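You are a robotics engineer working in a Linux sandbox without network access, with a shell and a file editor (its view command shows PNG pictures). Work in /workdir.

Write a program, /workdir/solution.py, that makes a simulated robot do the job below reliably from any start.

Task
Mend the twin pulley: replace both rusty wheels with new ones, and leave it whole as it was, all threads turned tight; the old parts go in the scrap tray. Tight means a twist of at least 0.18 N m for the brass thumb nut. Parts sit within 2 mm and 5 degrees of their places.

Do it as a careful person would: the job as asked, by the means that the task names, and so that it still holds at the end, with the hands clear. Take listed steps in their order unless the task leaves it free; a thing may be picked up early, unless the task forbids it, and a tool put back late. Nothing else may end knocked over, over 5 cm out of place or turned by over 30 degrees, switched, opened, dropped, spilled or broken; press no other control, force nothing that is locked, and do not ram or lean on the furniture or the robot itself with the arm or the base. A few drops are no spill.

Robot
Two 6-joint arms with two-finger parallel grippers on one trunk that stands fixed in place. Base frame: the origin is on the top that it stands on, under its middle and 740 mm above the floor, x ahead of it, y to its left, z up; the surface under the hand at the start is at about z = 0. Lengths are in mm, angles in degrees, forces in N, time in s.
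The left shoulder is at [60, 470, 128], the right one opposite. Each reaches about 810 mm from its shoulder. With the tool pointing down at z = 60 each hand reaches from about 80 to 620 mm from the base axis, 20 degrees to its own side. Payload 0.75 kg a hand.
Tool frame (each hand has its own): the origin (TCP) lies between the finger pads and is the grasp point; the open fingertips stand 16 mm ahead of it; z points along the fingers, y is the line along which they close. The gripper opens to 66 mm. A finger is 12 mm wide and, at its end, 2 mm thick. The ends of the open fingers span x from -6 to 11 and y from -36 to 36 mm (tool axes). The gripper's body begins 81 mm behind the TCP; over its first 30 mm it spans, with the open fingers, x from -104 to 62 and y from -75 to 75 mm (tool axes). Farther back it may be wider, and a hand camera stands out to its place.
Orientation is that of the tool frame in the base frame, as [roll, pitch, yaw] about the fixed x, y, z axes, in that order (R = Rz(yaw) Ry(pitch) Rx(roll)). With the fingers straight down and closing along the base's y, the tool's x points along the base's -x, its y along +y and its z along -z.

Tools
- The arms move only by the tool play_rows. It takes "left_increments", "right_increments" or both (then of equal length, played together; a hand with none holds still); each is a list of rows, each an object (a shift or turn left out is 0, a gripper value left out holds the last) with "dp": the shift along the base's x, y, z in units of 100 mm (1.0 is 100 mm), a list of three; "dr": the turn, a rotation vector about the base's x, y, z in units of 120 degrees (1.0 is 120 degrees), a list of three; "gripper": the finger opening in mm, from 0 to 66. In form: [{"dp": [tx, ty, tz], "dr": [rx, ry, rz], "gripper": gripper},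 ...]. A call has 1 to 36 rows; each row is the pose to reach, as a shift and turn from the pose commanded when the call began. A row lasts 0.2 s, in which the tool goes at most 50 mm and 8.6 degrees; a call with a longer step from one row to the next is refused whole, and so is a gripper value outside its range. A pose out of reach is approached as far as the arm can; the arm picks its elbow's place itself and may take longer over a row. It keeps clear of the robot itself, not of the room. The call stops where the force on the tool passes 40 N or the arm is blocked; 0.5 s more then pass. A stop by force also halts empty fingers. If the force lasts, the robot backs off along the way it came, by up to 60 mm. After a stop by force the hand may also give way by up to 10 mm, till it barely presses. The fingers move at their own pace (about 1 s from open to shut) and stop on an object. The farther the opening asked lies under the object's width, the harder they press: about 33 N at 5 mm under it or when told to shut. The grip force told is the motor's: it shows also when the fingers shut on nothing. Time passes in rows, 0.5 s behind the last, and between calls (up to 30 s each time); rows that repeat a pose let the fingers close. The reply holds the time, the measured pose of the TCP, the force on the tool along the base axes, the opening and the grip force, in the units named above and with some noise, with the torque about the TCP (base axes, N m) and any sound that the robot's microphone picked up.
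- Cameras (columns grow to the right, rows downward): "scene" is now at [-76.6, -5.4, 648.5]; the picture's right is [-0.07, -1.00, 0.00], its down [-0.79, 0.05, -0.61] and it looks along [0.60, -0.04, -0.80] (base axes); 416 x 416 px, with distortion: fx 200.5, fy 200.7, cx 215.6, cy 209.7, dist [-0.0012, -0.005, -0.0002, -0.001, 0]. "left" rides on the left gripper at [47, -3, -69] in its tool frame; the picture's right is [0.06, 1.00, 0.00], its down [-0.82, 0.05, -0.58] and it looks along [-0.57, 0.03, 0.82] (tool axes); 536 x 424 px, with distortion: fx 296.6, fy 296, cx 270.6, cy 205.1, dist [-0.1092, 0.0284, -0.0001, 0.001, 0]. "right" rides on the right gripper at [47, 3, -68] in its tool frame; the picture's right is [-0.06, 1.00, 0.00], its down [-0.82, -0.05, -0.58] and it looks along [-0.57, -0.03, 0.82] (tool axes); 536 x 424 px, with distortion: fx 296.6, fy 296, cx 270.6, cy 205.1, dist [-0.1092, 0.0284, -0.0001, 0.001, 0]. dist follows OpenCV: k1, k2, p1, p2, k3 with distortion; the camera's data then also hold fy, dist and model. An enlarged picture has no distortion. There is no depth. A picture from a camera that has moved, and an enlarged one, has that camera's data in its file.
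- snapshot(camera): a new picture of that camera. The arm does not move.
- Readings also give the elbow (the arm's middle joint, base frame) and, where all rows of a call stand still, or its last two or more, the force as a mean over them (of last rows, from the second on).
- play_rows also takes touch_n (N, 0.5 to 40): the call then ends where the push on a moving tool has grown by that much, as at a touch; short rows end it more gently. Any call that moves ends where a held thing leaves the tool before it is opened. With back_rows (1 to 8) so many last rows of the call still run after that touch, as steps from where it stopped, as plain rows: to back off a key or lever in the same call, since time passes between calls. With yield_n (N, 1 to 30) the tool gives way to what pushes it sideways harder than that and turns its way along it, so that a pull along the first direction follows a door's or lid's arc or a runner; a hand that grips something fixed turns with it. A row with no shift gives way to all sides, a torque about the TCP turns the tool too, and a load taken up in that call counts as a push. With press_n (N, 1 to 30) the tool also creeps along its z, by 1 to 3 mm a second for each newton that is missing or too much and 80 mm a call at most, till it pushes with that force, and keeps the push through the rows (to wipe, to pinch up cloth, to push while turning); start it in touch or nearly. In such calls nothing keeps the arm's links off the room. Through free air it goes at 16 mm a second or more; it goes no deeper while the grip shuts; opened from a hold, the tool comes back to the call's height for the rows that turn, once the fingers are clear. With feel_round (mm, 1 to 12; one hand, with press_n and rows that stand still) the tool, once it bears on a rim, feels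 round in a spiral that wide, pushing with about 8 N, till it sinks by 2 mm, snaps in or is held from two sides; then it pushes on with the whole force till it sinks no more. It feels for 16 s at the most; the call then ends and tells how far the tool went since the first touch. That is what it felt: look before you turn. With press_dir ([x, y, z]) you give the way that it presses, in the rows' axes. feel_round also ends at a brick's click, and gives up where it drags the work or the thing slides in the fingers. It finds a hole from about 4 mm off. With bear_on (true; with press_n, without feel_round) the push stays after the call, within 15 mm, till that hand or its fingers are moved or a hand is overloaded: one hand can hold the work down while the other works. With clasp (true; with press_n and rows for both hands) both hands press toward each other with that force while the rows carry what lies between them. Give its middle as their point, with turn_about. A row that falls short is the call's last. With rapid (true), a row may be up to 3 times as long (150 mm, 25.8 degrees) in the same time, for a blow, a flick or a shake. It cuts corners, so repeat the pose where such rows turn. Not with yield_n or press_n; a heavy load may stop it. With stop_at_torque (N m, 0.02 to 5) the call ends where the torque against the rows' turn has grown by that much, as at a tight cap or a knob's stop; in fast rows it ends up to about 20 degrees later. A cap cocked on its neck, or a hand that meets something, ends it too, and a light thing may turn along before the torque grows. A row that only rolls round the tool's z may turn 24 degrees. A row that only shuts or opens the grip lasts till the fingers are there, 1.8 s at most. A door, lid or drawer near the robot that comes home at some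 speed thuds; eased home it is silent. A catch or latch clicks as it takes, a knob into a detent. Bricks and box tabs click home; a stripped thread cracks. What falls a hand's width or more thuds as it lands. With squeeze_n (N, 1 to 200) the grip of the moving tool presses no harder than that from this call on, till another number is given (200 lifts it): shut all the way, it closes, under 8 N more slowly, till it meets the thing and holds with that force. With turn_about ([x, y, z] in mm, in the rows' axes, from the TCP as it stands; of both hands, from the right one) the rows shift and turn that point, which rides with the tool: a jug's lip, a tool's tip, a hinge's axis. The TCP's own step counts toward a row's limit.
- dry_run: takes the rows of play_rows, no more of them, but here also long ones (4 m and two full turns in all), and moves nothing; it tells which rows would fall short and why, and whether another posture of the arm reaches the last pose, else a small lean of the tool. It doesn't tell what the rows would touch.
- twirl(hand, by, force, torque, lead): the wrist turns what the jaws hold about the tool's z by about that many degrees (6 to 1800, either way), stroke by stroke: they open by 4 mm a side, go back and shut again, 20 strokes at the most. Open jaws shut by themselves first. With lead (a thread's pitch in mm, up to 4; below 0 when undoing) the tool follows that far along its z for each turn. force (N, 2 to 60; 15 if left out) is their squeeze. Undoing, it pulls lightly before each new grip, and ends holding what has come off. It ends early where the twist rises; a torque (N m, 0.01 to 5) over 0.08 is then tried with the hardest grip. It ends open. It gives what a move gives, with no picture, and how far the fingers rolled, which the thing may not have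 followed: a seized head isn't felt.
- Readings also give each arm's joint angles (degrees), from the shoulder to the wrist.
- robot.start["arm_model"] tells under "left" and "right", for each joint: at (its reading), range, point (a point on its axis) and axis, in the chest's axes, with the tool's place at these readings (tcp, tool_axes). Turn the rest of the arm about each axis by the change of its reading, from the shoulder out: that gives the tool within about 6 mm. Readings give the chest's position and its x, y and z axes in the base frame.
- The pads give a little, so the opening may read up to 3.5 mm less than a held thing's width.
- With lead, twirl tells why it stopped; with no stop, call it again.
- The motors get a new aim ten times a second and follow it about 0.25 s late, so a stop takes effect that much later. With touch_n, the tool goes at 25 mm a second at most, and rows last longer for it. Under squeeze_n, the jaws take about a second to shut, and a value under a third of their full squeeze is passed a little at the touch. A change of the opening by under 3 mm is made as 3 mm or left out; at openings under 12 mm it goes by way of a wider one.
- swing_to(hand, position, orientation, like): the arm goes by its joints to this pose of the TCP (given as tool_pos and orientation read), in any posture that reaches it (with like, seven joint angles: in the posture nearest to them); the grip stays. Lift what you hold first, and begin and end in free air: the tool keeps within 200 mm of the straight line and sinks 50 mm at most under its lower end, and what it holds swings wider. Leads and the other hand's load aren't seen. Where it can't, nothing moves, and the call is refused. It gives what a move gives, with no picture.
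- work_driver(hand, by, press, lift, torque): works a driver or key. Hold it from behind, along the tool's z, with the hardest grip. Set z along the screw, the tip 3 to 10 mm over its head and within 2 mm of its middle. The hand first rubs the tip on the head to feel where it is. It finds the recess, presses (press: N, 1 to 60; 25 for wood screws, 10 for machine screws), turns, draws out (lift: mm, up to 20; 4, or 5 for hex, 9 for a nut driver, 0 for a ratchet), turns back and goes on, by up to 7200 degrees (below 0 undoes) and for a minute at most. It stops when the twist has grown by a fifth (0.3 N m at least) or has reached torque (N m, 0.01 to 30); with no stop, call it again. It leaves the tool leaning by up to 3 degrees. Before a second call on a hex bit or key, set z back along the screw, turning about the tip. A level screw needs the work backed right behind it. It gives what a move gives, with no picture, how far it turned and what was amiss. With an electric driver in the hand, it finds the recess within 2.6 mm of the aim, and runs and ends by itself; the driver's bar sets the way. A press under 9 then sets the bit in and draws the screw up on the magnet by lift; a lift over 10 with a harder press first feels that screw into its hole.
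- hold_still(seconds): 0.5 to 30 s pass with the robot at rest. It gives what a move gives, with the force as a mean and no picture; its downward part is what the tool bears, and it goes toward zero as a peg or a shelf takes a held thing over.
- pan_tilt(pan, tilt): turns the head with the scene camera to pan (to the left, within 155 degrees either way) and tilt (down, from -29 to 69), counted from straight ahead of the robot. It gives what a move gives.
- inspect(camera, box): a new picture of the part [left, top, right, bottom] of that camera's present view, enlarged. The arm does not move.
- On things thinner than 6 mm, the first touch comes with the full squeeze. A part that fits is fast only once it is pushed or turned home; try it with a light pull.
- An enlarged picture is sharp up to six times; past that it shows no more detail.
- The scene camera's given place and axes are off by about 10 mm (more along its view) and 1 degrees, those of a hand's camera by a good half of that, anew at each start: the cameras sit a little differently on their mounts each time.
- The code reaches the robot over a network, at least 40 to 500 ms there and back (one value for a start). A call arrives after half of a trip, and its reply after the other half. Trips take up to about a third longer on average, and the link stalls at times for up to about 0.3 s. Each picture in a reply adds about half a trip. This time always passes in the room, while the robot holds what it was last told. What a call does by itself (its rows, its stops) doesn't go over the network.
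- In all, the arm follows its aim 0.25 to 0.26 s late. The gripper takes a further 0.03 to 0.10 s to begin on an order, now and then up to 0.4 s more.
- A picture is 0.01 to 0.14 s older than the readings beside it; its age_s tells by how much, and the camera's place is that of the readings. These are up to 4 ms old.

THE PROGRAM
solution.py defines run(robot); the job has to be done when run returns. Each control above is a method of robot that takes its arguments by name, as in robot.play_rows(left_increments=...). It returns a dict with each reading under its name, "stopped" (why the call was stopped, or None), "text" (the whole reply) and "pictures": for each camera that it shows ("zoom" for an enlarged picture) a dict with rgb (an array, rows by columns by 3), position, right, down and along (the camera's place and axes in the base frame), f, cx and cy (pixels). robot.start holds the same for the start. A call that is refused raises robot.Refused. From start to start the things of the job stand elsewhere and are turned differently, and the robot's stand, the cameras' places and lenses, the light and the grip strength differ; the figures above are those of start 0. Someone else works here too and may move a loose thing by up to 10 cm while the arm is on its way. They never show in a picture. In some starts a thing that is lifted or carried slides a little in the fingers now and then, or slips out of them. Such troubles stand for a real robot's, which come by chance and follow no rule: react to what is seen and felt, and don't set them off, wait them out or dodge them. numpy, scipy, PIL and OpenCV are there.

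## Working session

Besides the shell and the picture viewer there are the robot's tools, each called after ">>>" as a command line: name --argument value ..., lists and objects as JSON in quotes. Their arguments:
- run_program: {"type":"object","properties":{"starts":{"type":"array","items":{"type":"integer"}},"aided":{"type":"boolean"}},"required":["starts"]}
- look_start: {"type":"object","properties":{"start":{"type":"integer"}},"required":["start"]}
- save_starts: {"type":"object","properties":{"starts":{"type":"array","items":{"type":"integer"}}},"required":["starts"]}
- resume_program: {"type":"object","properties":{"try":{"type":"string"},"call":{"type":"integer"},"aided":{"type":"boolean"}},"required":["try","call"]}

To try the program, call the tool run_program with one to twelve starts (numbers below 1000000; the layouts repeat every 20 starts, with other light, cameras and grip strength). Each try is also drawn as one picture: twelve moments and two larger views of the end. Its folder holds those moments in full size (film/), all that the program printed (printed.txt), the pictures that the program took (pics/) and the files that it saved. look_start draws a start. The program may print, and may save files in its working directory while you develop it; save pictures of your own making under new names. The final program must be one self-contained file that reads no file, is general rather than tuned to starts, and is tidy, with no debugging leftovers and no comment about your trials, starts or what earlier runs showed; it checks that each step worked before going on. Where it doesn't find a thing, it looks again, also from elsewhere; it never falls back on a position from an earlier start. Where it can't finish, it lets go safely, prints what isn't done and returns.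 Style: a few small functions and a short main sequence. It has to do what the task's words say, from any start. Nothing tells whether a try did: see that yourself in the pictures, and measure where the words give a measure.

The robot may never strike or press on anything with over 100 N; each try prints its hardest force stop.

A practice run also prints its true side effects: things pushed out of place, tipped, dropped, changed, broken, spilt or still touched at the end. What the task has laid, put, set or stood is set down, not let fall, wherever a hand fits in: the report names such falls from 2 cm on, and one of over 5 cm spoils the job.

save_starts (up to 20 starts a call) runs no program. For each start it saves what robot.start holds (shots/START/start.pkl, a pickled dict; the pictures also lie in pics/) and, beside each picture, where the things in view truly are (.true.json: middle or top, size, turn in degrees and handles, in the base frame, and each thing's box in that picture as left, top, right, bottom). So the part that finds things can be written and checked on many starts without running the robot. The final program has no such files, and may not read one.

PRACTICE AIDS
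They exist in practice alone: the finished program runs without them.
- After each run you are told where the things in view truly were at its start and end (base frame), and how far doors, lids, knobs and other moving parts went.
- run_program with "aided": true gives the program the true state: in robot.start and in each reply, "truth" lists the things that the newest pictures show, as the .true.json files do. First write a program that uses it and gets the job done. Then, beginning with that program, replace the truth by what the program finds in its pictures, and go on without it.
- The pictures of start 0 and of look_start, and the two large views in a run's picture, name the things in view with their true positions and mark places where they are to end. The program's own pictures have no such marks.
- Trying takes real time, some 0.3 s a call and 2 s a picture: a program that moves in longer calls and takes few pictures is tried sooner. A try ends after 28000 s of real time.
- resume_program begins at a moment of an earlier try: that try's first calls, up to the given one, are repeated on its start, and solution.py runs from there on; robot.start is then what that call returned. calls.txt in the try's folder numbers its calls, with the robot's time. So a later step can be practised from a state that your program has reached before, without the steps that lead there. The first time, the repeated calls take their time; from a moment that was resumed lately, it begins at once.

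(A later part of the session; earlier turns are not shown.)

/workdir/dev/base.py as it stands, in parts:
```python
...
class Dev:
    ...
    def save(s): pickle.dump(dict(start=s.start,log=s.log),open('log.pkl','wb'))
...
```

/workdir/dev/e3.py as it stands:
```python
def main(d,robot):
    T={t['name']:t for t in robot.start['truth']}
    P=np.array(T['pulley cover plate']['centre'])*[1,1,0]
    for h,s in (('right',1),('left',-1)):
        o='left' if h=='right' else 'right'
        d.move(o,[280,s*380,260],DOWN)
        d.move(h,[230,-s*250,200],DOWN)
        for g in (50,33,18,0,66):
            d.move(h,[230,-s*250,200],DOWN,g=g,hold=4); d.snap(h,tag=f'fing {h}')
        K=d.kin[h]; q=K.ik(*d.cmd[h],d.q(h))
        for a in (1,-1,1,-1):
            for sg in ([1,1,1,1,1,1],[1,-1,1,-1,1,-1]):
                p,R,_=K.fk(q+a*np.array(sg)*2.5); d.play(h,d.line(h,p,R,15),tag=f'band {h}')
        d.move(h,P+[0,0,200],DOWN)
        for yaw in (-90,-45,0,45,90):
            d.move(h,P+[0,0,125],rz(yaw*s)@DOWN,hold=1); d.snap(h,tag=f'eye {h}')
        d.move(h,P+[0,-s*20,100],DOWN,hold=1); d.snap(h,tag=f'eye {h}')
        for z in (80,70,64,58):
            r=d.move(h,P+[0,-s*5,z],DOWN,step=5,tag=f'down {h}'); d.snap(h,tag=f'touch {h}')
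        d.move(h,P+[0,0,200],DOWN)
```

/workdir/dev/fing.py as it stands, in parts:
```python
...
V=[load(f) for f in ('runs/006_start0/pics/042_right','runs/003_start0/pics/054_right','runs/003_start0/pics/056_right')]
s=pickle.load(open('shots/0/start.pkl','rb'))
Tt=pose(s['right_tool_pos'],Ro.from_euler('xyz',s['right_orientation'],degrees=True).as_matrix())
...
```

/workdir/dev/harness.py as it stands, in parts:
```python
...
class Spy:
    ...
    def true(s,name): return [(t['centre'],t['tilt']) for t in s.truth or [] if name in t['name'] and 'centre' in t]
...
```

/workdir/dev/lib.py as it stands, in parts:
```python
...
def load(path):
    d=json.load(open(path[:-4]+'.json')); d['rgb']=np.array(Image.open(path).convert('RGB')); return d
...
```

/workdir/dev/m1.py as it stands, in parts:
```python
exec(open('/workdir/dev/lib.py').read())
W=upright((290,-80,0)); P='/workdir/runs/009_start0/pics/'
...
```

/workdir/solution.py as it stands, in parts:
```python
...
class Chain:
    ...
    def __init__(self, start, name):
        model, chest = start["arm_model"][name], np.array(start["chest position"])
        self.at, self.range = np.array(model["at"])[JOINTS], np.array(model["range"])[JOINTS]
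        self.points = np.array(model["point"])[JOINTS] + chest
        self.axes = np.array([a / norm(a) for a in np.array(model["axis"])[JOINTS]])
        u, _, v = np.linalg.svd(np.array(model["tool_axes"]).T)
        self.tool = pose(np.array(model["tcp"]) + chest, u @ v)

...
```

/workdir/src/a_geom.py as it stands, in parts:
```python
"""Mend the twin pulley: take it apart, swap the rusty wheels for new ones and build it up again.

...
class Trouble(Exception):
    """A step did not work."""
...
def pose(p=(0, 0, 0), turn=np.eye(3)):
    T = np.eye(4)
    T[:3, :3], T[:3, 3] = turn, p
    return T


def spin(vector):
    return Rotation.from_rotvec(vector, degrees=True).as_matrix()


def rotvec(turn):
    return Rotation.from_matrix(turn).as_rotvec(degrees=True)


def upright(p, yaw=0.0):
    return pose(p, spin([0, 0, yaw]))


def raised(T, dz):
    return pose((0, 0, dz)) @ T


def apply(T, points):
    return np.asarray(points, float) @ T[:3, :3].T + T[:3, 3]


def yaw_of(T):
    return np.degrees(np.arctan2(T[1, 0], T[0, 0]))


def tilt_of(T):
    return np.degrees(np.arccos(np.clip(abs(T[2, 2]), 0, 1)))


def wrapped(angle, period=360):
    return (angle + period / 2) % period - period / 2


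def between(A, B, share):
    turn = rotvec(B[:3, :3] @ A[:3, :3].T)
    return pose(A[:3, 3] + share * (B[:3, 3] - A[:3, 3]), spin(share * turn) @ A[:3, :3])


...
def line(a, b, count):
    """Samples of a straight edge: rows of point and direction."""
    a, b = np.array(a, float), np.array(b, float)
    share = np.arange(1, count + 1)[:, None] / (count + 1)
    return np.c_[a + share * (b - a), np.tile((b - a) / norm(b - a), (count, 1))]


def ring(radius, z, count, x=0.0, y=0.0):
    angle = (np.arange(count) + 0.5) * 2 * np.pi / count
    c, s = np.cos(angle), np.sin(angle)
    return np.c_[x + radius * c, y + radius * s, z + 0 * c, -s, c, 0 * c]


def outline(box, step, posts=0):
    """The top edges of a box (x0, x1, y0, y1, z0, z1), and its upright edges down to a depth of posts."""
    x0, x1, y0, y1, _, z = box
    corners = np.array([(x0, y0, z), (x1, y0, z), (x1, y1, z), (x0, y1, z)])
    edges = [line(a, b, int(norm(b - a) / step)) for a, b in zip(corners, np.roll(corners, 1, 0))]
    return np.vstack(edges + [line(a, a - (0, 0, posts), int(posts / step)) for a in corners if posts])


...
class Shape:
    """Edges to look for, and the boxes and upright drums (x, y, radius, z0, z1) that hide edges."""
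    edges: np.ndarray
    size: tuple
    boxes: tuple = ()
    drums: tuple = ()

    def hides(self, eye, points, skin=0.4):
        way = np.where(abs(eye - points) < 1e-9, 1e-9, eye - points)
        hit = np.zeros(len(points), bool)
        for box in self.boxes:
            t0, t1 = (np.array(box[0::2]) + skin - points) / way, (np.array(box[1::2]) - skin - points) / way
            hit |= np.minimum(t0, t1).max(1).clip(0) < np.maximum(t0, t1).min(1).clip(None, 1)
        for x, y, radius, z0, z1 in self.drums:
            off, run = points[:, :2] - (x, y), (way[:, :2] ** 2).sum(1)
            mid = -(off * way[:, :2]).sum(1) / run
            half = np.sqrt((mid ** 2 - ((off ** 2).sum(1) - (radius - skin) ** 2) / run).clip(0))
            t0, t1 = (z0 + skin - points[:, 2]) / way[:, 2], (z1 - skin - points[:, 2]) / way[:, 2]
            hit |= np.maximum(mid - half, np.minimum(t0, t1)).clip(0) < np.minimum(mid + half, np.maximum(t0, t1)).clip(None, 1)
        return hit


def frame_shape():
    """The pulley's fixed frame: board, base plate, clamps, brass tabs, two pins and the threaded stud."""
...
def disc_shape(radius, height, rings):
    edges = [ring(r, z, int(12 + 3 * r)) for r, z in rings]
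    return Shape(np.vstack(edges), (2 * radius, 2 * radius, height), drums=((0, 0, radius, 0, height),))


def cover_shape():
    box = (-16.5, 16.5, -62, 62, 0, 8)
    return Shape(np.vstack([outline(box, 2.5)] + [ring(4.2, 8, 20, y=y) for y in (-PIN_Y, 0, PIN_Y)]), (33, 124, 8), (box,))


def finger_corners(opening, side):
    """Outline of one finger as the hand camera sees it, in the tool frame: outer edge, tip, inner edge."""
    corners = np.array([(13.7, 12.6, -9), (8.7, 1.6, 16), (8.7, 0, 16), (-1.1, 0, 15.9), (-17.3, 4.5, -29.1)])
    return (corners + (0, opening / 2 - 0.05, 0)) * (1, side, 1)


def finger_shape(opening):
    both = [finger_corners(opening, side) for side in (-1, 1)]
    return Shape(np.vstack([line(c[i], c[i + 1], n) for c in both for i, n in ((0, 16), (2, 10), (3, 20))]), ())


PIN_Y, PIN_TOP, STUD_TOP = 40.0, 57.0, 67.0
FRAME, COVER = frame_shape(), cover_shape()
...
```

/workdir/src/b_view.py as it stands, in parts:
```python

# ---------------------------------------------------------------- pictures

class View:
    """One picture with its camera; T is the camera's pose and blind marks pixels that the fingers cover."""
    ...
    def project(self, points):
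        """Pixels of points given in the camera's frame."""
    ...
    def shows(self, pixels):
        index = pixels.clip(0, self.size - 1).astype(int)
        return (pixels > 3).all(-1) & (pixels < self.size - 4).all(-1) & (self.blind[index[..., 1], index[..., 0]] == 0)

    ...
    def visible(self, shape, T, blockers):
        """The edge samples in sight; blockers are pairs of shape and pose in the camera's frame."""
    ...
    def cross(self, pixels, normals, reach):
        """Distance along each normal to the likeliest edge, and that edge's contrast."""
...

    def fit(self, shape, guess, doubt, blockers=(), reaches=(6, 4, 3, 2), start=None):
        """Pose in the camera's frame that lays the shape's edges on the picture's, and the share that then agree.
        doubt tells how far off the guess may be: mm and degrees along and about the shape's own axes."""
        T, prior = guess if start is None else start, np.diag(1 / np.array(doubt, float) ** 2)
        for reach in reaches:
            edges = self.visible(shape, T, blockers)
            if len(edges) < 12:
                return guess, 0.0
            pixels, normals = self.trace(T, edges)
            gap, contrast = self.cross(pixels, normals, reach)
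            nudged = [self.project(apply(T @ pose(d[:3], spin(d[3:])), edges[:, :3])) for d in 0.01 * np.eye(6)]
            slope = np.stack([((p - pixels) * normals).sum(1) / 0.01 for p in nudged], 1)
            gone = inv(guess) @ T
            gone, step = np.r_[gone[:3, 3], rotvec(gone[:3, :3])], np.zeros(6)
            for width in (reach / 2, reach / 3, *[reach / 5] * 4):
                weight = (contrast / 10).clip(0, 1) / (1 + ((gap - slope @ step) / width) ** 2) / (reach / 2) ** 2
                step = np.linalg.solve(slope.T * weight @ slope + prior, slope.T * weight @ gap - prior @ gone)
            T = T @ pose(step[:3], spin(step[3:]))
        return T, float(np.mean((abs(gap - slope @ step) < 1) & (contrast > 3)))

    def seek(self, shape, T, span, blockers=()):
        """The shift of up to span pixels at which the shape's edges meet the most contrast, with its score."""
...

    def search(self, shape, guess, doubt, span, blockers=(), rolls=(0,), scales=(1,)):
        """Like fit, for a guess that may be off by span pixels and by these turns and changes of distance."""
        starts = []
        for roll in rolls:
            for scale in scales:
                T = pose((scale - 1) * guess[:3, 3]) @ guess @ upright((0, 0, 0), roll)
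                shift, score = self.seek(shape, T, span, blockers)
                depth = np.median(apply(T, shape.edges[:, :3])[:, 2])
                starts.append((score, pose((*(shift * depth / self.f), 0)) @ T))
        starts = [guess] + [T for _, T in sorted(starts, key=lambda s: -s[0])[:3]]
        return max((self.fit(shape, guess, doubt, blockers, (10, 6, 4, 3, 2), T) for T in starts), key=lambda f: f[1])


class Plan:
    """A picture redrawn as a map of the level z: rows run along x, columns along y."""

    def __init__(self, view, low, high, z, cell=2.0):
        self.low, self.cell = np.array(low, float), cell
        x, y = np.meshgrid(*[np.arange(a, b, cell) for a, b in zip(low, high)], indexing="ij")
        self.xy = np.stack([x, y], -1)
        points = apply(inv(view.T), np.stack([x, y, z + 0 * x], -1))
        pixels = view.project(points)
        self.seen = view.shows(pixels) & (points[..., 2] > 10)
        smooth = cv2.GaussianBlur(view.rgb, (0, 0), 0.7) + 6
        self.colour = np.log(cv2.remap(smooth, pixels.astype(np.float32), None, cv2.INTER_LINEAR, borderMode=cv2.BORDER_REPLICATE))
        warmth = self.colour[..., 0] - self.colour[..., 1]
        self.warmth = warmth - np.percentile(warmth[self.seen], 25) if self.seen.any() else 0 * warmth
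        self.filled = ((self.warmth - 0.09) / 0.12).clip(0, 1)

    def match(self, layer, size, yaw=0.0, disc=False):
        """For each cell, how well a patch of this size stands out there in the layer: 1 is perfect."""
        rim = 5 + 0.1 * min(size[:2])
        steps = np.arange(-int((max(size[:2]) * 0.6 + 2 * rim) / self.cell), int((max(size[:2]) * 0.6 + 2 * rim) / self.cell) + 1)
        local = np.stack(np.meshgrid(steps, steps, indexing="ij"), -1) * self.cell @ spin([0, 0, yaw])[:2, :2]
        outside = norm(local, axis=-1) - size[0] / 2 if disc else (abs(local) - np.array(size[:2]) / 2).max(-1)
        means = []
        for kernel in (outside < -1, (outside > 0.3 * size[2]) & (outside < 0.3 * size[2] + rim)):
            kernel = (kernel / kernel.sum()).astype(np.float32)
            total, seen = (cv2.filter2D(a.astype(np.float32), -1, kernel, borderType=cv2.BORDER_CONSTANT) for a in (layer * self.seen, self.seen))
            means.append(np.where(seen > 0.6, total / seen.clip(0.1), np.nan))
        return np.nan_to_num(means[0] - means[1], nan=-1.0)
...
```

```bash
cd /workdir && for d in runs/011_start100 runs/011_start106 runs/007_start1 runs/007_start2 runs/007_start5; do echo $d; ls -l --time-style=full-iso $d $d/pics | awk '{print $7,$9}' | sort | sed -n '4p;5p;$p'; done; nproc; python3 - <<'EOF'
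import json
for i in range(20):
    tr=json.load(open(f'/workdir/shots/{i}/pics/000_scene.true.json'))['things']
    g=lambda n:[tuple(int(x) for x in t['centre'][:2]) for t in tr if n in t['name'] and 'centre' in t]
    print(i,g('cover'),g('new'),g('leaflet'),[t['yaw'] for t in tr if 'leaflet' in t['name']])
EOF
```

```text
runs/011_start100
 
 
19:26:11.087637755 film
runs/011_start106
 
 
19:26:14.843637934 film
runs/007_start1
 
 
18:49:15.507531836 film
runs/007_start2
 
 
18:49:16.907531903 film
runs/007_start5
 
 
18:49:15.891531854 film
2
0 [(290, -80)] [(276, -268), (141, -208)] [(529, -85)] [-88.0]
1 [(290, 20)] [(301, -316), (221, -216)] [(569, -46)] [-91.0]
2 [(240, -30)] [(295, -340), (226, -261)] [(515, -62)] [-74.0]
3 [(240, -80)] [(137, -105), (261, -276)] [(502, -30)] [-95.0]
4 [(340, -30)] [(405, -347), (141, -304)] [(592, -55)] [-107.0]
5 [(290, 20)] [(189, -32), (295, -272)] [(541, 55)] [-83.0]
6 [(340, 70)] [(363, -149), (154, 27)] [(535, -43)] [-89.0]
7 [(290, 20)] [(260, -345), (252, -155)] [(484, 54)] [-90.0]
8 [(240, -80)] [(127, -79), (205, -298)] [(531, -79)] [-102.0]
9 [(340, -30)] [(328, -219), (260, -307)] [(601, -37)] [-100.0]
10 [(190, -80)] [(142, -340), (247, -269)] [(430, -180)] [-89.0]
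11 [(240, -80)] [(303, -362), (302, -506)] [(442, 49)] [-92.0]
12 [(340, 20)] [(101, -112), (273, -162)] [(601, 4)] [-87.0]
13 [(240, -30)] [(273, -211), (102, -84)] [(492, -27)] [-101.0]
14 [(290, -30)] [(427, -78), (357, -310)] [(600, 42)] [-84.0]
15 [(290, 20)] [(185, -152), (152, 28)] [(543, -63)] [-88.0]
16 [(140, -80)] [(237, -496), (127, -296)] [(374, -108)] [-89.0]
17 [(240, -30)] [(329, -7), (310, -233)] [(501, -109)] [-95.0]
18 [(290, 20)] [(142, -44), (223, -271)] [(505, -70)] [-107.0]
19 [(190, -80)] [(158, -272), (-7, -232)] [(444, -127)] [-92.0]
```

```bash
cd /workdir && python3 - <<'EOF'
import re,pickle
s=pickle.load(open('shots/0/start.pkl','rb')); print(s['arm_model']['right']['range'])
a=open('src/a_geom.py').read()
i=a.index('def cover_shape'); j=a.index('def finger_corners')
a=a[:i]+'''def cover_shape():
    box = (-62, 62, -16.5, 16.5, 0, 8)
    return Shape(np.vstack([outline(box, 2.5)] + [ring(4.2, 8, 20, x) for x in (-PIN_Y, 0, PIN_Y)]), (124, 33, 8), (box,))


def tray_shape():
    rim = [line((-75, y, 28), (75, y, 28), 36) for y in (-60, 60)] + [line((x, -50, 28), (x, 50, 28), 30) for x in (-85, 85)]
    return Shape(np.vstack(rim), (170, 120, 28))


'''+a[j:]
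a=a[:a.index('PIN_Y, PIN_TOP')]+'''PIN_Y, PIN_TOP, STUD_TOP, TRAY_FLOOR = 40.0, 57.0, 67.0, 4.0
FRAME, COVER, TRAY = frame_shape(), cover_shape(), tray_shape()
WHEEL = disc_shape(25, 12, [(25, 12), (25, 0), (19, 12), (4.2, 12)])
COLLAR = disc_shape(11, 8, [(11, 8), (11, 0), (4.2, 8)])
NUT = disc_shape(15, 14, [(14.6, 14), (14.8, 0), (4, 14)])
'''
a=a.replace('''    drums: tuple = ()

''','''    drums: tuple = ()

    @property
    def round(self):
        return self.size[0] == self.size[1]

    def gap(self, place, xy):
        """How far these points of the table lie from the shape's footprint."""
        local = (xy - place[:2, 3]) @ place[:2, :2]
        if self.round:
            return norm(local, axis=-1) - self.size[0] / 2
        outside = abs(local) - np.array(self.size[:2]) / 2
        return norm(outside.clip(0), axis=-1) + outside.max(-1).clip(None, 0)

''')
open('src/a_geom.py','w').write(a)

b=open('src/b_view.py').read()
i=b.index('    def search(')
b=b[:i]+'''    def search(self, shape, guess, doubt, span, blockers=(), rolls=(0,), scales=(1,)):
        """Like fit, for a guess that may be off by span pixels and by these turns and changes of distance."""
        fits, starts = [self.fit(shape, guess, doubt, blockers)], []
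        if fits[0][1] > 0.85:
            return fits[0]
        for roll in rolls:
            for scale in scales:
                T = pose((scale - 1) * guess[:3, 3]) @ guess @ upright((0, 0, 0), roll)
                shift, score = self.seek(shape, T, span, blockers)
                depth = np.median(apply(T, shape.edges[:, :3])[:, 2])
                starts.append((score, pose((*(shift * depth / self.f), 0)) @ T))
        fits += [self.fit(shape, guess, doubt, blockers, T) for _, T in sorted(starts, key=lambda s: -s[0])[:3]]
        return max(fits, key=lambda fit: fit[1])


class Plan:
    """Pictures redrawn as a map of the table: rows run along x, columns along y.  The mat is blue-green, so
    all that is warmer in colour stands on it."""
    CELL = 3.0
    GRID = np.stack(np.meshgrid(np.arange(-150, 680, CELL), np.arange(-720, 640, CELL), indexing="ij"), -1)

    def __init__(self, views, level=8.0):
        self.seen, warmth = np.zeros(self.GRID.shape[:2], bool), np.zeros(self.GRID.shape[:2])
        for view in views:
            points = apply(inv(view.T), np.insert(self.GRID, 2, level, axis=-1))
            pixels = view.project(points)
            seen = view.shows(pixels) & (points[..., 2] > 10)
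            colour = cv2.remap(cv2.GaussianBlur(view.rgb, (0, 0), 1.0) + 6, pixels.astype(np.float32), None, cv2.INTER_LINEAR)
            warmth[seen] = np.log(colour[seen][:, 0] / colour[seen][:, 1])
            self.seen |= seen
        warmth -= np.percentile(warmth[self.seen], 25)
        self.filled = ((warmth - 0.09) / 0.12).clip(0, 1) * self.seen
        self.red = ((warmth - 0.7) / 0.2).clip(0, 1) * self.seen

    def match(self, layer, shape, yaw):
        """For each cell, how well the shape's footprint stands out there in the layer: 1 is perfect."""
        rim, skip = 5 + 0.1 * shape.size[1], 0.3 * shape.size[2]
        steps = np.arange(-int(max(shape.size) / 3.5 + 3), int(max(shape.size) / 3.5 + 3) + 1) * self.CELL
        gap = shape.gap(upright((0, 0, 0), yaw), np.stack(np.meshgrid(steps, steps, indexing="ij"), -1))
        means = []
        for kernel in (gap < -1, (gap > skip) & (gap < skip + rim)):
            kernel = (kernel / kernel.sum()).astype(np.float32)
            total, seen = (cv2.filter2D(a.astype(np.float32), -1, kernel, borderType=cv2.BORDER_CONSTANT) for a in (layer, self.seen))
            means.append(np.where(seen > 0.6, total / seen.clip(0.1), np.nan))
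        return np.nan_to_num(means[0] - means[1], nan=-1.0)

    def find(self, shape, red=False, yaw=0.0, bonus=0.0):
        """Likely places of a thing, the best first; yaw tells its two ends apart."""
        layer = self.red if red else self.filled * (1 - 0.7 * self.red)
        yaws = [yaw] if shape.round else yaw + np.arange(-90, 90, 3.0)
        scores = np.array([self.match(layer, shape, a) for a in yaws])
        best, places = scores.max(0) + bonus, []
        while best.max() > 0.45 and len(places) < 4:
            cell = np.unravel_index(best.argmax(), best.shape)
            places.append(upright((*self.GRID[cell], 0), yaws[scores[:, cell[0], cell[1]].argmax()]))
            best[shape.gap(places[-1], self.GRID) < shape.size[1] / 2 - 6] = 0
        return places
'''
b=b.replace("def fit(self, shape, guess, doubt, blockers=(), reaches=(6, 4, 3, 2), start=None):","def fit(self, shape, guess, doubt, blockers=(), start=None):").replace("        for reach in reaches:","        for reach in (10, 6, 4, 3, 2):")
open('src/b_view.py','w').write(b)
EOF
cat > src/c_hand.py <<'EOF'


# ---------------------------------------------------------------- the arms

JOINTS = [0, 1, 3, 4, 5, 6]
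DEAD_BAND = np.array([0.27, 0.55, 0.58, 0.25, 0.22, 0.32])
TIP, HOVER, WIDE_OPEN = 16.0, 112.0, 66.0


def pointing_down(p, yaw=0.0):
    """A tool pose with the fingers down; yaw is the way that the hand camera faces."""
    return pose(p, spin([0, 0, yaw]) @ np.diag([-1.0, 1.0, -1.0]))


class Chain:
    """Kinematics of one arm."""

    def __init__(self, start, name):
        model, chest = start["arm_model"][name], np.array(start["chest position"])
        self.at, self.range = np.array(model["at"])[JOINTS], np.array(model["range"], float)[JOINTS]
        self.range[5] = -np.inf, np.inf
        self.points = np.array(model["point"])[JOINTS] + chest
        self.axes = np.array([a / norm(a) for a in np.array(model["axis"])[JOINTS]])
        u, _, v = np.linalg.svd(np.array(model["tool_axes"]).T)
        self.tool = pose(np.array(model["tcp"]) + chest, u @ v)

    def forward(self, angles):
        """The tool's pose, and how it shifts and turns per degree of each joint."""
        T, axes, points = np.eye(4), [], []
        for axis, point, turn in zip(self.axes, self.points, spin(self.axes * (angles - self.at)[:, None])):
            axes.append(T[:3, :3] @ axis)
            points.append(apply(T, point))
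            T = T @ pose(point - turn @ point, turn)
        T = T @ self.tool
        return T, np.c_[np.radians(np.cross(axes, T[:3, 3] - points)), axes].T

    def solve(self, T, angles):
        """Joint angles near the given ones for a tool pose, or as close to it as the arm gets."""
        for _ in range(40):
            now, jacobian = self.forward(angles)
            miss = np.r_[T[:3, 3] - now[:3, 3], rotvec(T[:3, :3] @ now[:3, :3].T)]
            if abs(miss).max() < 0.003:
                break
            step = np.linalg.solve(jacobian.T @ jacobian + 0.003 * np.eye(6), jacobian.T @ miss)
            angles = np.clip(angles + step * min(1, 15 / abs(step).max()), *self.range.T)
        return angles


class Hand:
    """One arm with its gripper and camera.  Poses given and returned are true ones, as far as they are known:
    shift and bend correct the readings, lead is how far each joint's command is ahead of the joint."""

    def __init__(self, robot, name):
        self.robot, self.name, self.side = robot, name, 1 if name == "left" else -1
        self.chain = Chain(robot.start, name)
        self.shoulder = self.chain.points[1, :2]
        self.stated_mount = self.mount = inv(self.chain.tool) @ View(robot.start["pictures"][name]).T
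        self.shift, self.bend, self.lead = np.zeros(3), np.zeros(6), np.zeros(6)
        self.part, self.held, self.width = None, None, 0.0
        self.read(robot.start)
        self.command = self.angles

    def read(self, reply):
        name = self.name
        turn = Rotation.from_euler("xyz", reply[name + "_orientation"], degrees=True).as_matrix()
        self.angles = self.chain.solve(pose(reply[name + "_tool_pos"], turn), np.array(reply[name + "_joint angles"])[JOINTS])
        self.opening, self.twist = reply[name + "_grip_width"], reply[name + "_ft_torque"][2]
        self.force = np.array(reply[name + "_force"])  #D

    @property
    def tool(self):
        return pose(self.shift) @ self.chain.forward(self.angles + self.bend)[0]

    def angles_for(self, T, near):
        return self.chain.solve(pose(-self.shift) @ T, near + self.bend) - self.bend

    def distance(self, xy):
        return norm(xy - self.shift[:2] - self.shoulder, axis=-1)

    def bearing(self, xy):
        way = xy - self.shift[:2] - self.shoulder
        return np.degrees(np.arctan2(way[1], way[0]))

    def rates(self, point):
        """How a point that rides with the tool shifts per degree of each joint."""
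        T, jacobian = self.chain.forward(self.angles + self.bend)
        return jacobian[:3] + np.radians(np.cross(jacobian[3:].T, T[:3, :3] @ point)).T

    def correct(self, camera):
        """Take this as the camera's true pose at the present readings."""
        tool = camera @ inv(self.mount)
        for _ in range(3):
            T, jacobian = self.chain.forward(self.angles + self.bend)
            self.bend[3:] += np.linalg.solve(jacobian[3:, 3:], rotvec(tool[:3, :3] @ T[:3, :3].T))
        self.shift = tool[:3, 3] - self.chain.forward(self.angles + self.bend)[0][:3, 3]

    def look(self):
        """A picture from the hand's camera; it also shows how a held part lies in the fingers."""
        view = View(self.robot.snapshot(camera=self.name)["pictures"][self.name])
        angles = self.chain.solve(view.T @ inv(self.stated_mount), self.angles)
        self.angles, self.lead = angles, self.lead + self.angles - angles
        view.T = self.tool @ self.mount
        for side in (-1, 1):
            pixels = view.project(apply(inv(self.mount), finger_corners(self.opening, side)))
            pixels[[0, 4]] += 4 * (pixels[[0, 4]] - pixels[[1, 3]])
            cv2.fillConvexPoly(view.blind, cv2.convexHull(pixels.astype(np.int32)), 1)
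        view.blind = cv2.dilate(view.blind, np.ones((9, 9), np.uint8))
        if self.part:
            T, agree = view.search(self.part.shape, inv(self.mount) @ self.held, (3, 1, 2, 1, 2.5, 1), 35)
            trace('held', view, self.part.shape, T, agree, self.mount @ T, self.held)  #D
            if agree > 0.45:
                self.held = self.mount @ T
        return view

    def calibrate(self):
        """Find how the camera sits on the hand from where it sees the fingers."""
        view = View(self.robot.snapshot(camera=self.name)["pictures"][self.name])
        T, agree = view.search(finger_shape(self.opening), inv(self.stated_mount), (8, 8, 8, 0.5, 0.5, 0.5), 60,
                               scales=np.arange(0.82, 1.2, 0.03))
        say('mount', self.name, round(agree, 2), inv(T)[:3, 3])  #D
        if agree > 0.7:
            self.mount = inv(T)
        return agree > 0.7

    def call(self, control, **arguments):
        """Call a control of the robot, and make sure that a held part is still there afterwards."""
        reply, before = getattr(self.robot, control)(**arguments), self.angles
        self.read(reply)
        self.lead = self.lead + before - self.angles
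        if reply["stopped"]:
            say('stopped', reply["stopped"])  #D
            self.command, self.lead = self.command - self.lead, np.zeros(6)
        if self.part and self.opening < self.width - 4:
            part, self.part = self.part, None
            part.state, part.place = "lost", upright((*(self.tool @ self.held)[:2, 3], 0), yaw_of(self.tool @ self.held))
            raise Trouble(f"the {part.name} slipped out of the {self.name} hand")
        return reply

    def play(self, steps, opening=None, **options):
        """Play rows that change the joints' commands by these steps, each counted from the present command."""
        origin, done = self.command, np.zeros(6)
        for first in range(0, len(steps), 36):
            start, rows = self.chain.forward(self.command)[0], []
            for step in steps[first:first + 36]:
                T = self.chain.forward(origin + step)[0]
                rows.append({"dp": list((T[:3, 3] - start[:3, 3]) / 100), "dr": list(rotvec(T[:3, :3] @ start[:3, :3].T) / 120)})
            if opening is not None:
                rows[0]["gripper"] = float(opening)
            self.command, self.lead, done = origin + step, self.lead + step - done, step
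            reply = self.call("play_rows", **{self.name + "_increments": rows}, **options)
            if reply["stopped"] and "stop_at_torque" not in options:
                raise Trouble(f"the {self.name} arm was stopped: {reply['stopped']}")
        return reply

    def drive(self, path, pressing=False, **options):
        """Take the joints through these angles.  Each command leads its joint by the dead band of its friction;
        a greater lead, which presses on something, is kept only if asked for."""
        steps, lead, angles = [], self.lead, self.angles
        for target in path:
            easing = 0 if pressing else 1
            lead = np.clip(lead + 4 * (target - angles), np.minimum(-DEAD_BAND, lead + easing), np.maximum(DEAD_BAND, lead - easing))
            steps.append(target - self.angles + lead - self.lead)
            angles = target
        reply = self.play(steps, **options)
        if not pressing:
            self.lead = self.lead.clip(-DEAD_BAND, DEAD_BAND)
        return reply

    def move(self, goal, pace=45.0, **options):
        """Go straight to the goal at up to pace mm a row; the wrist rolls the way that keeps it in its range."""
        start, way, shares = self.tool, [self.angles], np.linspace(0, 1, 13)
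        for share in shares[1:]:
            way.append(self.angles_for(between(start, goal, share), way[-1]))
        way = np.array(way)
        way[:, 5] = np.linspace(way[0, 5], wrapped(way[-1, 5]), len(way))
        turn = abs(way[-1] - way[0])[[0, 5]].sum() + tilt_of(inv(start) @ goal)
        count = int(1.5 * max(norm(goal[:3, 3] - start[:3, 3]) / pace, turn / 20)) + 2
        time = np.arange(1, count + 1) / count
        path = np.array([np.interp(time * time * (3 - 2 * time), shares, joint) for joint in way.T]).T
        self.drive(path, rapid=True, **options)

    def nudge(self, point, goal, down=0.0):
        """Shift a point that rides with the tool sideways to the goal by the wrist alone, whose steps are finest."""
        rates, step = self.rates(point), np.zeros(6)
        step[3:5] = np.linalg.solve(rates[:2, 3:5], (goal - apply(self.tool, point))[:2])
        step[1] = -down / rates[2, 1]
        self.play([step])

    def dip(self, depth):
        """Go down by the shoulder alone, whose arc is exact where several joints would stick and slip."""
        step = np.eye(6)[1] * -depth / self.rates(np.zeros(3))[2, 1]
        self.drive([self.angles + share * step for share in (0.3, 0.6, 1)], pressing=True)

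    def settle(self, goal):
        """Go to a pose close by, slowly, and correct what the joints' friction leaves."""
        self.move(goal, pace=12)
        for _ in range(4):
            miss = goal[:3, 3] - self.tool[:3, 3]
            if abs(miss[2]) > 1.3:
                self.move(goal)
            elif norm(miss[:2]) > 1.1:
                self.nudge(np.zeros(3), goal[:3, 3])
            else:
                break

    def roll(self, by, pace=22.0, **options):
        """Turn the last joint alone, counter-clockwise from above; a push or pull stays as it is."""
        count = int(abs(by) / pace) + 1
        step = np.eye(6)[5] * by * np.sign(self.chain.forward(self.angles)[1][5, 5]) / count
        return self.play([step * min(i, count) for i in range(1, count + 2)], rapid=pace > 8, **options)

    def rise(self, pace=45.0):
        """Go straight up to the height at which the hand travels."""
        if self.tool[2, 3] < HOVER - 8:
            self.move(raised(self.tool, HOVER - self.tool[2, 3]), pace)

    def take(self, part, facing, squeeze=200):
        """Shut the fingers on a part that lies between them."""
        self.play([np.zeros(6)], opening=0, squeeze_n=squeeze)
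        say('take', part.name, self.opening, (inv(self.tool) @ part.place)[:3, 3])  #D
        if not -5 < self.opening - part.shape.size[1] < 2.5:
            self.play([np.zeros(6)], opening=part.opening)
            raise Trouble(f"the {self.name} hand missed the {part.name}")
        self.part, self.width, self.held = part, self.opening, inv(self.tool) @ upright(part.place[:3, 3], facing)
        self.held[1, 3] = 0

    def release(self):
        part, self.part = self.part, None
        self.play([np.zeros(6)], opening=min(part.opening, self.opening + 14))
EOF
cat > src/d_bench.py <<'EOF'


# ---------------------------------------------------------------- the bench and what lies on it

REACH, NEAREST = 565.0, 125.0
FINGERS = [(x, y, 0) for x in (-8, 12) for y in (-55, -45, -35, 35, 45, 55)]
BODY = [(x, side * y, 0) for x, y in ((-104, 30), (-70, 50), (-35, 75), (35, 75), (62, 30)) for side in (-1, 1)]


@dataclass(eq=False)
class Part:
    """A thing to handle.  Its place is the middle of its underside; seat is that point in the pulley's frame.
    Its state is seated, held, loose, lost or scrapped."""
    name: str
    shape: Shape
    place: np.ndarray
    state: str
    seat: tuple = None
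    red: bool = False

    @property
    def opening(self):
        return min(WIDE_OPEN, self.shape.size[1] + 17)

    def grasp(self, facing):
        """The tool's pose for holding it: the cover beside its middle, where a brass tab stands in the way."""
        ahead, height = {id(COVER): (-25, 1.8), id(NUT): (0, 3)}.get(id(self.shape), (3, 1.8))
        return upright(self.place[:3, 3], facing) @ pointing_down((ahead, 0, TIP + height))

    def lookout(self, facing):
        """The tool's pose at travelling height from which the hand camera sees all of it."""
        ahead, height = min(0, 20 - self.shape.size[0] / 2), HOVER + 25 * (self.shape is TRAY)
        return upright((*self.place[:2, 3], 0), facing) @ pointing_down((ahead, 0, height))


class Bench:
    """What is known of the table: the pulley, the tray, the parts, and where there is room."""

    def __init__(self, robot):
        self.robot, self.parts = robot, []
        self.hands = [Hand(robot, "left"), Hand(robot, "right")]
        self.pulley = self.tray = self.room_low = self.room_high = None

    def rest(self, but=None):
        """Take the hands up and aside."""
        for hand in self.hands:
            home = pointing_down((280, hand.side * 430, 270))
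            if hand is not but and norm(hand.tool[:3, 3] - home[:3, 3]) > 50:
                hand.rise()
                hand.move(home)

    def survey(self, pan=0):
        """A map of the table from enlarged pictures of the scene camera."""
        self.rest()
        self.robot.pan_tilt(pan=pan, tilt=58)
        size = np.tile(self.robot.start["pictures"]["scene"]["rgb"].shape[1::-1], 2)
        boxes = [np.array([u, v, u + 0.34, v + 0.31]) * size for u in (0, 0.33, 0.66) for v in (0.33, 0.63)]
        return Plan([View(self.robot.inspect(camera="scene", box=[int(n) for n in box])["pictures"]["zoom"]) for box in boxes])

    def overlook(self, hand, xy):
        """A map of the table round a point, from high above it with a hand's camera."""
        self.rest(but=hand)
        facing, out = hand.bearing(xy), np.clip(hand.distance(xy) - 50, 220, 450)
        hand.rise()
        hand.move(upright((*(hand.shoulder + hand.shift[:2]), 0), facing) @ pointing_down((out, 0, 270)), opening=None if hand.part else WIDE_OPEN)
        return Plan([hand.look()])

    def map_room(self, plan):
        """Distances to all else on the table, for the fingers, and to tall things, for the gripper's body."""
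        other = ((plan.filled > 0.5) | ~plan.seen) & (self.gap(Plan.GRID) > 22)
        other = cv2.morphologyEx(other.astype(np.uint8), cv2.MORPH_OPEN, np.ones((3, 3), np.uint8))
        tall = cv2.distanceTransform(other, cv2.DIST_L2, 5) * Plan.CELL > 30
        for xy, radius in [((0, 0), 35)] + [(hand.shoulder, 70) for hand in self.hands]:
            tall |= norm(Plan.GRID - xy, axis=-1) < radius
        self.room_low, self.room_high = (cv2.distanceTransform(np.uint8(mask == 0), cv2.DIST_L2, 5) * Plan.CELL for mask in (other, tall))

    def gap(self, xy, but=None):
        """How far these points lie from the pulley, the tray and the loose parts."""
        things = [part for part in (self.tray, *self.parts) if part and part is not but and part.state == "loose"]
        return np.min([FRAME.gap(self.pulley, xy)] + [part.shape.gap(part.place, xy) for part in things], axis=0)

    def facing(self, hand, part):
        """The way for the hand to face at a part that leaves it the most room and its wrist unrolled."""
        bearing = hand.bearing(part.place[:2, 3])

        def cells(xy):
            return tuple(np.clip((xy - Plan.GRID[0, 0]) / Plan.CELL, 0, np.array(Plan.GRID.shape[:2]) - 1).astype(int).T)

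        def merit(yaw):
            fingers, body = (apply(part.grasp(yaw), points)[:, :2] for points in (FINGERS, BODY))
            room = np.minimum(self.room_low[cells(fingers)], self.gap(fingers, but=part)).clip(-20, 15)
            above, roll = self.room_high[cells(body)].clip(0, 25), abs(wrapped(yaw - bearing))
            return room.min() + room.mean() + above.min() + above.mean() - roll / 30 - max(0, roll - 140)

        if part.state == "seated":
            return yaw_of(self.pulley) + min((-90, 90), key=lambda yaw: abs(wrapped(yaw_of(self.pulley) + yaw - bearing)))
        return max(np.arange(0, 360, 10) if part.shape.round else yaw_of(part.place) + np.array([0, 180]), key=merit)

    def free_spot(self, part, hands):
        """A clear place on the mat near the pulley, in reach of these hands and, if it can be, of no other."""
        xy, radius = Plan.GRID, part.shape.size[0] / 2
        merit = (np.minimum(self.room_low, self.gap(xy, but=part)) - radius).clip(None, 45) + 0.4 * self.room_high.clip(0, 110 + radius)
        merit -= 0.03 * norm(xy - self.pulley[:2, 3], axis=-1)
        for hand in self.hands:
            far = hand.distance(xy)
            if hand in hands:
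                merit -= 3 * (far - REACH + 12).clip(0) + 0.03 * (far - 470).clip(0) + (280 - far).clip(0)
            else:
                merit -= 0.15 * (REACH + 60 - far).clip(0, 80)
        return xy[np.unravel_index(merit.argmax(), merit.shape)]

    def hand_for(self, *points):
        """The hand that best reaches all these points of the table, else the first of them."""
        def stretch(hand):
            far = [hand.distance(xy) for xy in points]
            return max(far) if NEAREST < min(far) and max(far) < REACH else 1000 + far[0]
        return min(self.hands, key=stretch)

    def blockers(self, hand, view, but=None):
        """The shapes that may hide edges from a hand's camera, with their poses in its frame."""
        seated = [(part.shape, inv(view.T) @ part.place) for part in self.parts
                  if part.state == "seated" and part not in (but, hand.part)]
        return seated + ([(hand.part.shape, inv(hand.mount) @ hand.held)] if hand.part else [])

    def sight(self, hand):
        """Find where the hand truly is from how its camera sees the pulley."""
        for _ in range(2):
            view = hand.look()
            T, agree = view.search(FRAME, inv(view.T) @ self.pulley, (8, 8, 8, 2.5, 2.5, 2.5), 70, self.blockers(hand, view),
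                                   rolls=(-4, 0, 4), scales=(0.94, 1, 1.06))
            trace('frame', view, FRAME, T, agree, self.pulley @ inv(T), view.T)  #D
            if agree > 0.55:
                hand.correct(self.pulley @ inv(T))
                view.T = hand.tool @ hand.mount
                return view
        raise Trouble(f"the {hand.name} camera does not make out the pulley")

    def spot(self, hand, part):
        """Look for a loose part at about its place; if it is there, learn just where, and the hand's true height."""
        view = hand.look()
        turn = 0.1 if part.shape.round else 15
        T, agree = view.search(part.shape, inv(view.T) @ part.place, (25, 25, 5, 1, 1, turn), 70, self.blockers(hand, view),
                               rolls=(0,) if part.shape.round else range(-15, 16, 5), scales=(0.95, 1, 1.05))
        seen = view.T @ T
        trace('spot ' + part.name, view, part.shape, T, agree, seen, part.place)  #D
        if agree < 0.55 or abs(seen[2, 3] - part.place[2, 3]) > 16 or tilt_of(seen) > 8:
            return False
        if part.state != "scrapped" and any(other.state == "loose" and other is not part and other.shape.gap(other.place, seen[:2, 3]) < 0 for other in self.parts):
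            return False
        part.place = upright((*seen[:2, 3], part.place[2, 3]), yaw_of(seen))
        hand.correct(part.place @ inv(T))
        return True

    def whereabouts(self, part, hand):
        """Places where a loose part may be: where it was, then what a hand's camera and the scene camera show."""
        last = part.place
        if part.state != "lost":
            yield last
        for make_plan in (lambda: self.overlook(hand, last[:2, 3]), self.survey, lambda: self.survey(pan=-20)):
            bonus = -1.0 * (self.gap(Plan.GRID, but=part) < 5) - norm(Plan.GRID - last[:2, 3], axis=-1).clip(0, 300) / 2000
            yield from make_plan().find(part.shape, part.red, yaw_of(last), bonus)[:2]

    def locate(self, part, choose_hand):
        """Bring a hand over a loose part, wherever it now lies; gives that hand and the way it faces."""
        last = part.place
        for part.place in self.whereabouts(part, choose_hand()):
            hand = choose_hand()
            if NEAREST < hand.distance(part.place[:2, 3]) < REACH + 25:
                self.rest(but=hand)
                hand.rise()
                hand.move(part.lookout(self.facing(hand, part)), opening=None if hand.part else part.opening)
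                if self.spot(hand, part):
                    part.state = "loose"
                    return hand, self.facing(hand, part)
        part.place = last
        raise Trouble(f"the {part.name} is nowhere to be seen")
EOF
cat > src/e_job.py <<'EOF'


# ---------------------------------------------------------------- handling

def prepare(bench):
    """Take the hands aside, check their cameras, and find the pulley, the tray and the new wheels."""
    for hand in bench.hands:
        hand.move(raised(hand.tool, max(0, 270 - hand.tool[2, 3])), opening=WIDE_OPEN)
    bench.rest()
    for hand in bench.hands:
        for _ in range(4):
            if hand.calibrate():
                break
            hand.roll(35)
        else:
            raise Trouble(f"the {hand.name} camera does not make out its fingers")
    for pan in (0, -20, 20):
        plan = bench.survey(pan)
        pulleys, trays = plan.find(FRAME), plan.find(TRAY, red=True, yaw=90)
        if pulleys and trays:
            bench.pulley, bench.tray = pulleys[0], Part("scrap tray", TRAY, trays[0], "loose", red=True)
            wheels = plan.find(WHEEL, bonus=-1.0 * (bench.gap(Plan.GRID) < 10))
            if len(wheels) >= 2:
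                break
    else:
        raise Trouble("the pulley, the tray and two new wheels are not all in sight")
    bench.parts = [Part("new wheel", WHEEL, place, "loose") for place in wheels[:2]]
    bench.map_room(plan)
    say('survey', bench.pulley[:2, 3], yaw_of(bench.pulley), trays[0][:2, 3], [w[:2, 3] for w in wheels])  #D
    return sorted(bench.parts, key=lambda wheel: wheel.place[1, 3])


def seated_part(bench, name, shape, seat, red=False):
    bench.parts.append(Part(name, shape, bench.pulley @ upright(seat, 90), "seated", seat, red))
    return bench.parts[-1]


def go_over(bench, hand, xy, facing, opening=None):
    """Bring the hand over a point of the pulley, and find where it truly is."""
    bench.rest(but=hand)
    hand.rise()
    hand.move(pointing_down((*xy, HOVER), facing), opening=opening)
    return bench.sight(hand)


def measure(bench, hand, view, part):
    """How a part on the pulley lies, in the frame of where it should lie; None if it is not to be seen there."""
    blockers = bench.blockers(hand, view, but=part) + [(FRAME, inv(view.T) @ bench.pulley)]
    T, agree = view.search(part.shape, inv(view.T) @ part.place, (0.7, 0.7, 6, 1, 1, 1), 30, blockers)
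    trace('measure ' + part.name, view, part.shape, T, agree, view.T @ T, part.place)  #D
    return inv(part.place) @ view.T @ T if agree > 0.45 else None


def pick(bench, part, aim):
    """Take a part off its pin or off the mat, with a hand that also reaches the point aim if one does."""
    def choose_hand():
        return bench.hand_for(part.place[:2, 3], aim)

    if part.state == "seated":
        hand = choose_hand()
        facing = bench.facing(hand, part)
        go_over(bench, hand, part.grasp(facing)[:2, 3], facing, part.opening)
    else:
        hand, facing = bench.locate(part, choose_hand)
    hand.move(raised(part.grasp(facing), 24), pace=25)
    if part.state == "seated":
        bench.sight(hand)
    elif not bench.spot(hand, part):
        raise Trouble(f"the {part.name} is no longer under the hand")
    hand.settle(part.grasp(facing))
    hand.take(part, facing)
    if part.state == "seated": bench.sight(hand); say('on pin', (inv(bench.pulley) @ hand.tool @ hand.held)[:3, 3], tilt_of(hand.tool @ hand.held))  #D
    pace, part.state = (9 if part.state == "seated" else 30), "held"
    hand.rise(pace)
    say('lifted', part.name, hand.force)  #D
    return hand


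def set_down(hand, place, state):
    """Set the held part down on a level surface; tells whether the place was clear."""
    part = hand.part
    hand.move(raised(place, HOVER - TIP - place[2, 3]) @ inv(hand.held))
    hand.look()
    hand.move(raised(place, 14) @ inv(hand.held), pace=30)
    hand.move(raised(place, -4) @ inv(hand.held), pace=7, pressing=True)
    lies = hand.tool @ hand.held
    say('set down', part.name, lies[:3, 3], hand.force)  #D
    clear = lies[2, 3] < place[2, 3] + 6
    if clear:
        part.state, part.place = state, upright((*lies[:2, 3], place[2, 3]), yaw_of(lies))
        hand.release()
    hand.rise()
    return clear


def park(bench, hand, also=()):
    """Set the held part down on a free spot of the mat, in reach of the hands in also as well."""
    part = hand.part
    for _ in range(3):
        xy = bench.free_spot(part, [hand, *also])
        part.place = upright((*xy, 0), yaw_of(hand.tool @ hand.held))
        if set_down(hand, upright((*xy, 0), bench.facing(hand, part)), "loose"):
            return
        bench.room_low = np.minimum(bench.room_low, norm(Plan.GRID - xy, axis=-1) - 40)
    raise Trouble(f"there is no clear spot for the {part.name}")


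def scrap(bench, hand):
    """Lay the held wheel in the free half of the tray, and see that it lies there."""
    part = hand.part
    _, facing = bench.locate(bench.tray, lambda: hand)
    half = 1 if any(other.state == "scrapped" for other in bench.parts) else -1
    for along in (38 * half, -38 * half):
        if set_down(hand, upright(apply(bench.tray.place, (along, 0, TRAY_FLOOR)), facing), "scrapped"):
            bench.spot(hand, part)  #D
            return
    raise Trouble(f"there is no room in the tray for the {part.name}")


def line_up(bench, hand, goal):
    """Hold the part level a little over the goal, and nudge it until the camera shows it in line."""
    over = raised(goal, 4)
    hand.move(over @ inv(hand.held), pace=12)
    for _ in range(8):
        bench.sight(hand)
        lies, rates = hand.tool @ hand.held, hand.rates(hand.held[:3, 3])
        aim = goal[:3, 3] + rates[:, 1] / rates[2, 1] * (lies[2, 3] - goal[2, 3])
        say('line', lies[:3, 3] - aim, lies[2, 3] - goal[2, 3], rotvec((inv(goal) @ lies)[:3, :3]))  #D
        if abs(lies[2, 3] - over[2, 3]) > 2.7 or norm(rotvec((inv(goal) @ lies)[:3, :3])) > 1.8:
            hand.move(over @ inv(hand.held))
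        elif norm(aim - lies[:3, 3]) > 0.6:
            hand.nudge(hand.held[:3, 3], aim)
        else:
            return


def enter(bench, hand, goal, depth):
    """Press the part lightly on the pin's top and slide it about until its hole has sunk by depth over the pin."""
    hand.dip((hand.tool @ hand.held)[2, 3] - goal[2, 3] + 6)
    for attempt in range(8):
        bench.sight(hand)
        off = (hand.tool @ hand.held - goal)[:3, 3]
        say('enter', off, hand.force)  #D
        if off[2] < -depth:
            return True
        aside = 0.25 * max(0, attempt - 1) * np.array([np.cos(2.4 * attempt), np.sin(2.4 * attempt), 0])
        hand.nudge(hand.held[:3, 3], goal[:3, 3] + aside, down=1.5 * (attempt < 4))
    return False


def thread(bench, hand, top, depth):
    """Put the held part's hole over its pin, whose top is at that height; gives the part's pose on its seat."""
    part = hand.part
    xy = apply(bench.pulley, part.seat)[:2]
    facing = bench.facing(hand, Part(part.name, part.shape, upright((*xy, 0)), "seated"))
    goal = upright((*xy, top), facing)
    go_over(bench, hand, (goal @ inv(hand.held))[:2, 3], facing)
    for _ in range(3):
        line_up(bench, hand, goal)
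        if enter(bench, hand, goal, depth):
            return upright((*xy, part.seat[2]), facing)
        hand.move(raised(hand.tool, 12))
    raise Trouble(f"the {part.name} does not go onto its pin")


def mount(bench, hand):
    """Slide the held part down its pin, let go, and see that it sits on its seat."""
    part = hand.part
    seat = thread(bench, hand, STUD_TOP if part.shape is COVER else PIN_TOP, 2.0)
    for wiggle in (0, 1.5, -1.5, 0):
        hand.move(raised(seat, -3) @ upright((0, 0, 0), wiggle) @ inv(hand.held), pace=5)
        bench.sight(hand)
        say('slid', (inv(seat) @ hand.tool @ hand.held)[:3, 3], tilt_of(hand.tool @ hand.held), hand.force)  #D
        if (hand.tool @ hand.held)[2, 3] < seat[2, 3] + 1.5:
            break
    part.state, part.place = "seated", seat
    hand.release()
    hand.move(raised(hand.tool, 30))
    off = measure(bench, hand, bench.sight(hand), part)
    if off is None or norm(off[:3, 3]) > 2:
        part.place = seat if off is None else raised(seat, off[2, 3])
        raise Trouble(f"the {part.name} does not sit on its seat")


def bring(bench, part, aim, put):
    """Pick a part up and put it at the point aim, by way of the mat if it has to change hands.  What goes
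    wrong on the way is tried again from where the part then is."""
    for _ in range(7):
        hand = next((hand for hand in bench.hands if hand.part is part), None)
        try:
            if hand:
                hand.rise(9)
                park(bench, hand)
            hand = pick(bench, part, aim)
            if hand.distance(aim) < REACH + 10:
                return put(bench, hand)
            park(bench, hand, also=bench.hands)
        except Trouble as trouble:
            print(f"{trouble}; trying again")
    raise Trouble(f"the {part.name} could not be put where it belongs")


# ---------------------------------------------------------------- the nut

STROKE, PITCH = 320.0, 1.25


def wind_back(bench, hand, nut, way):
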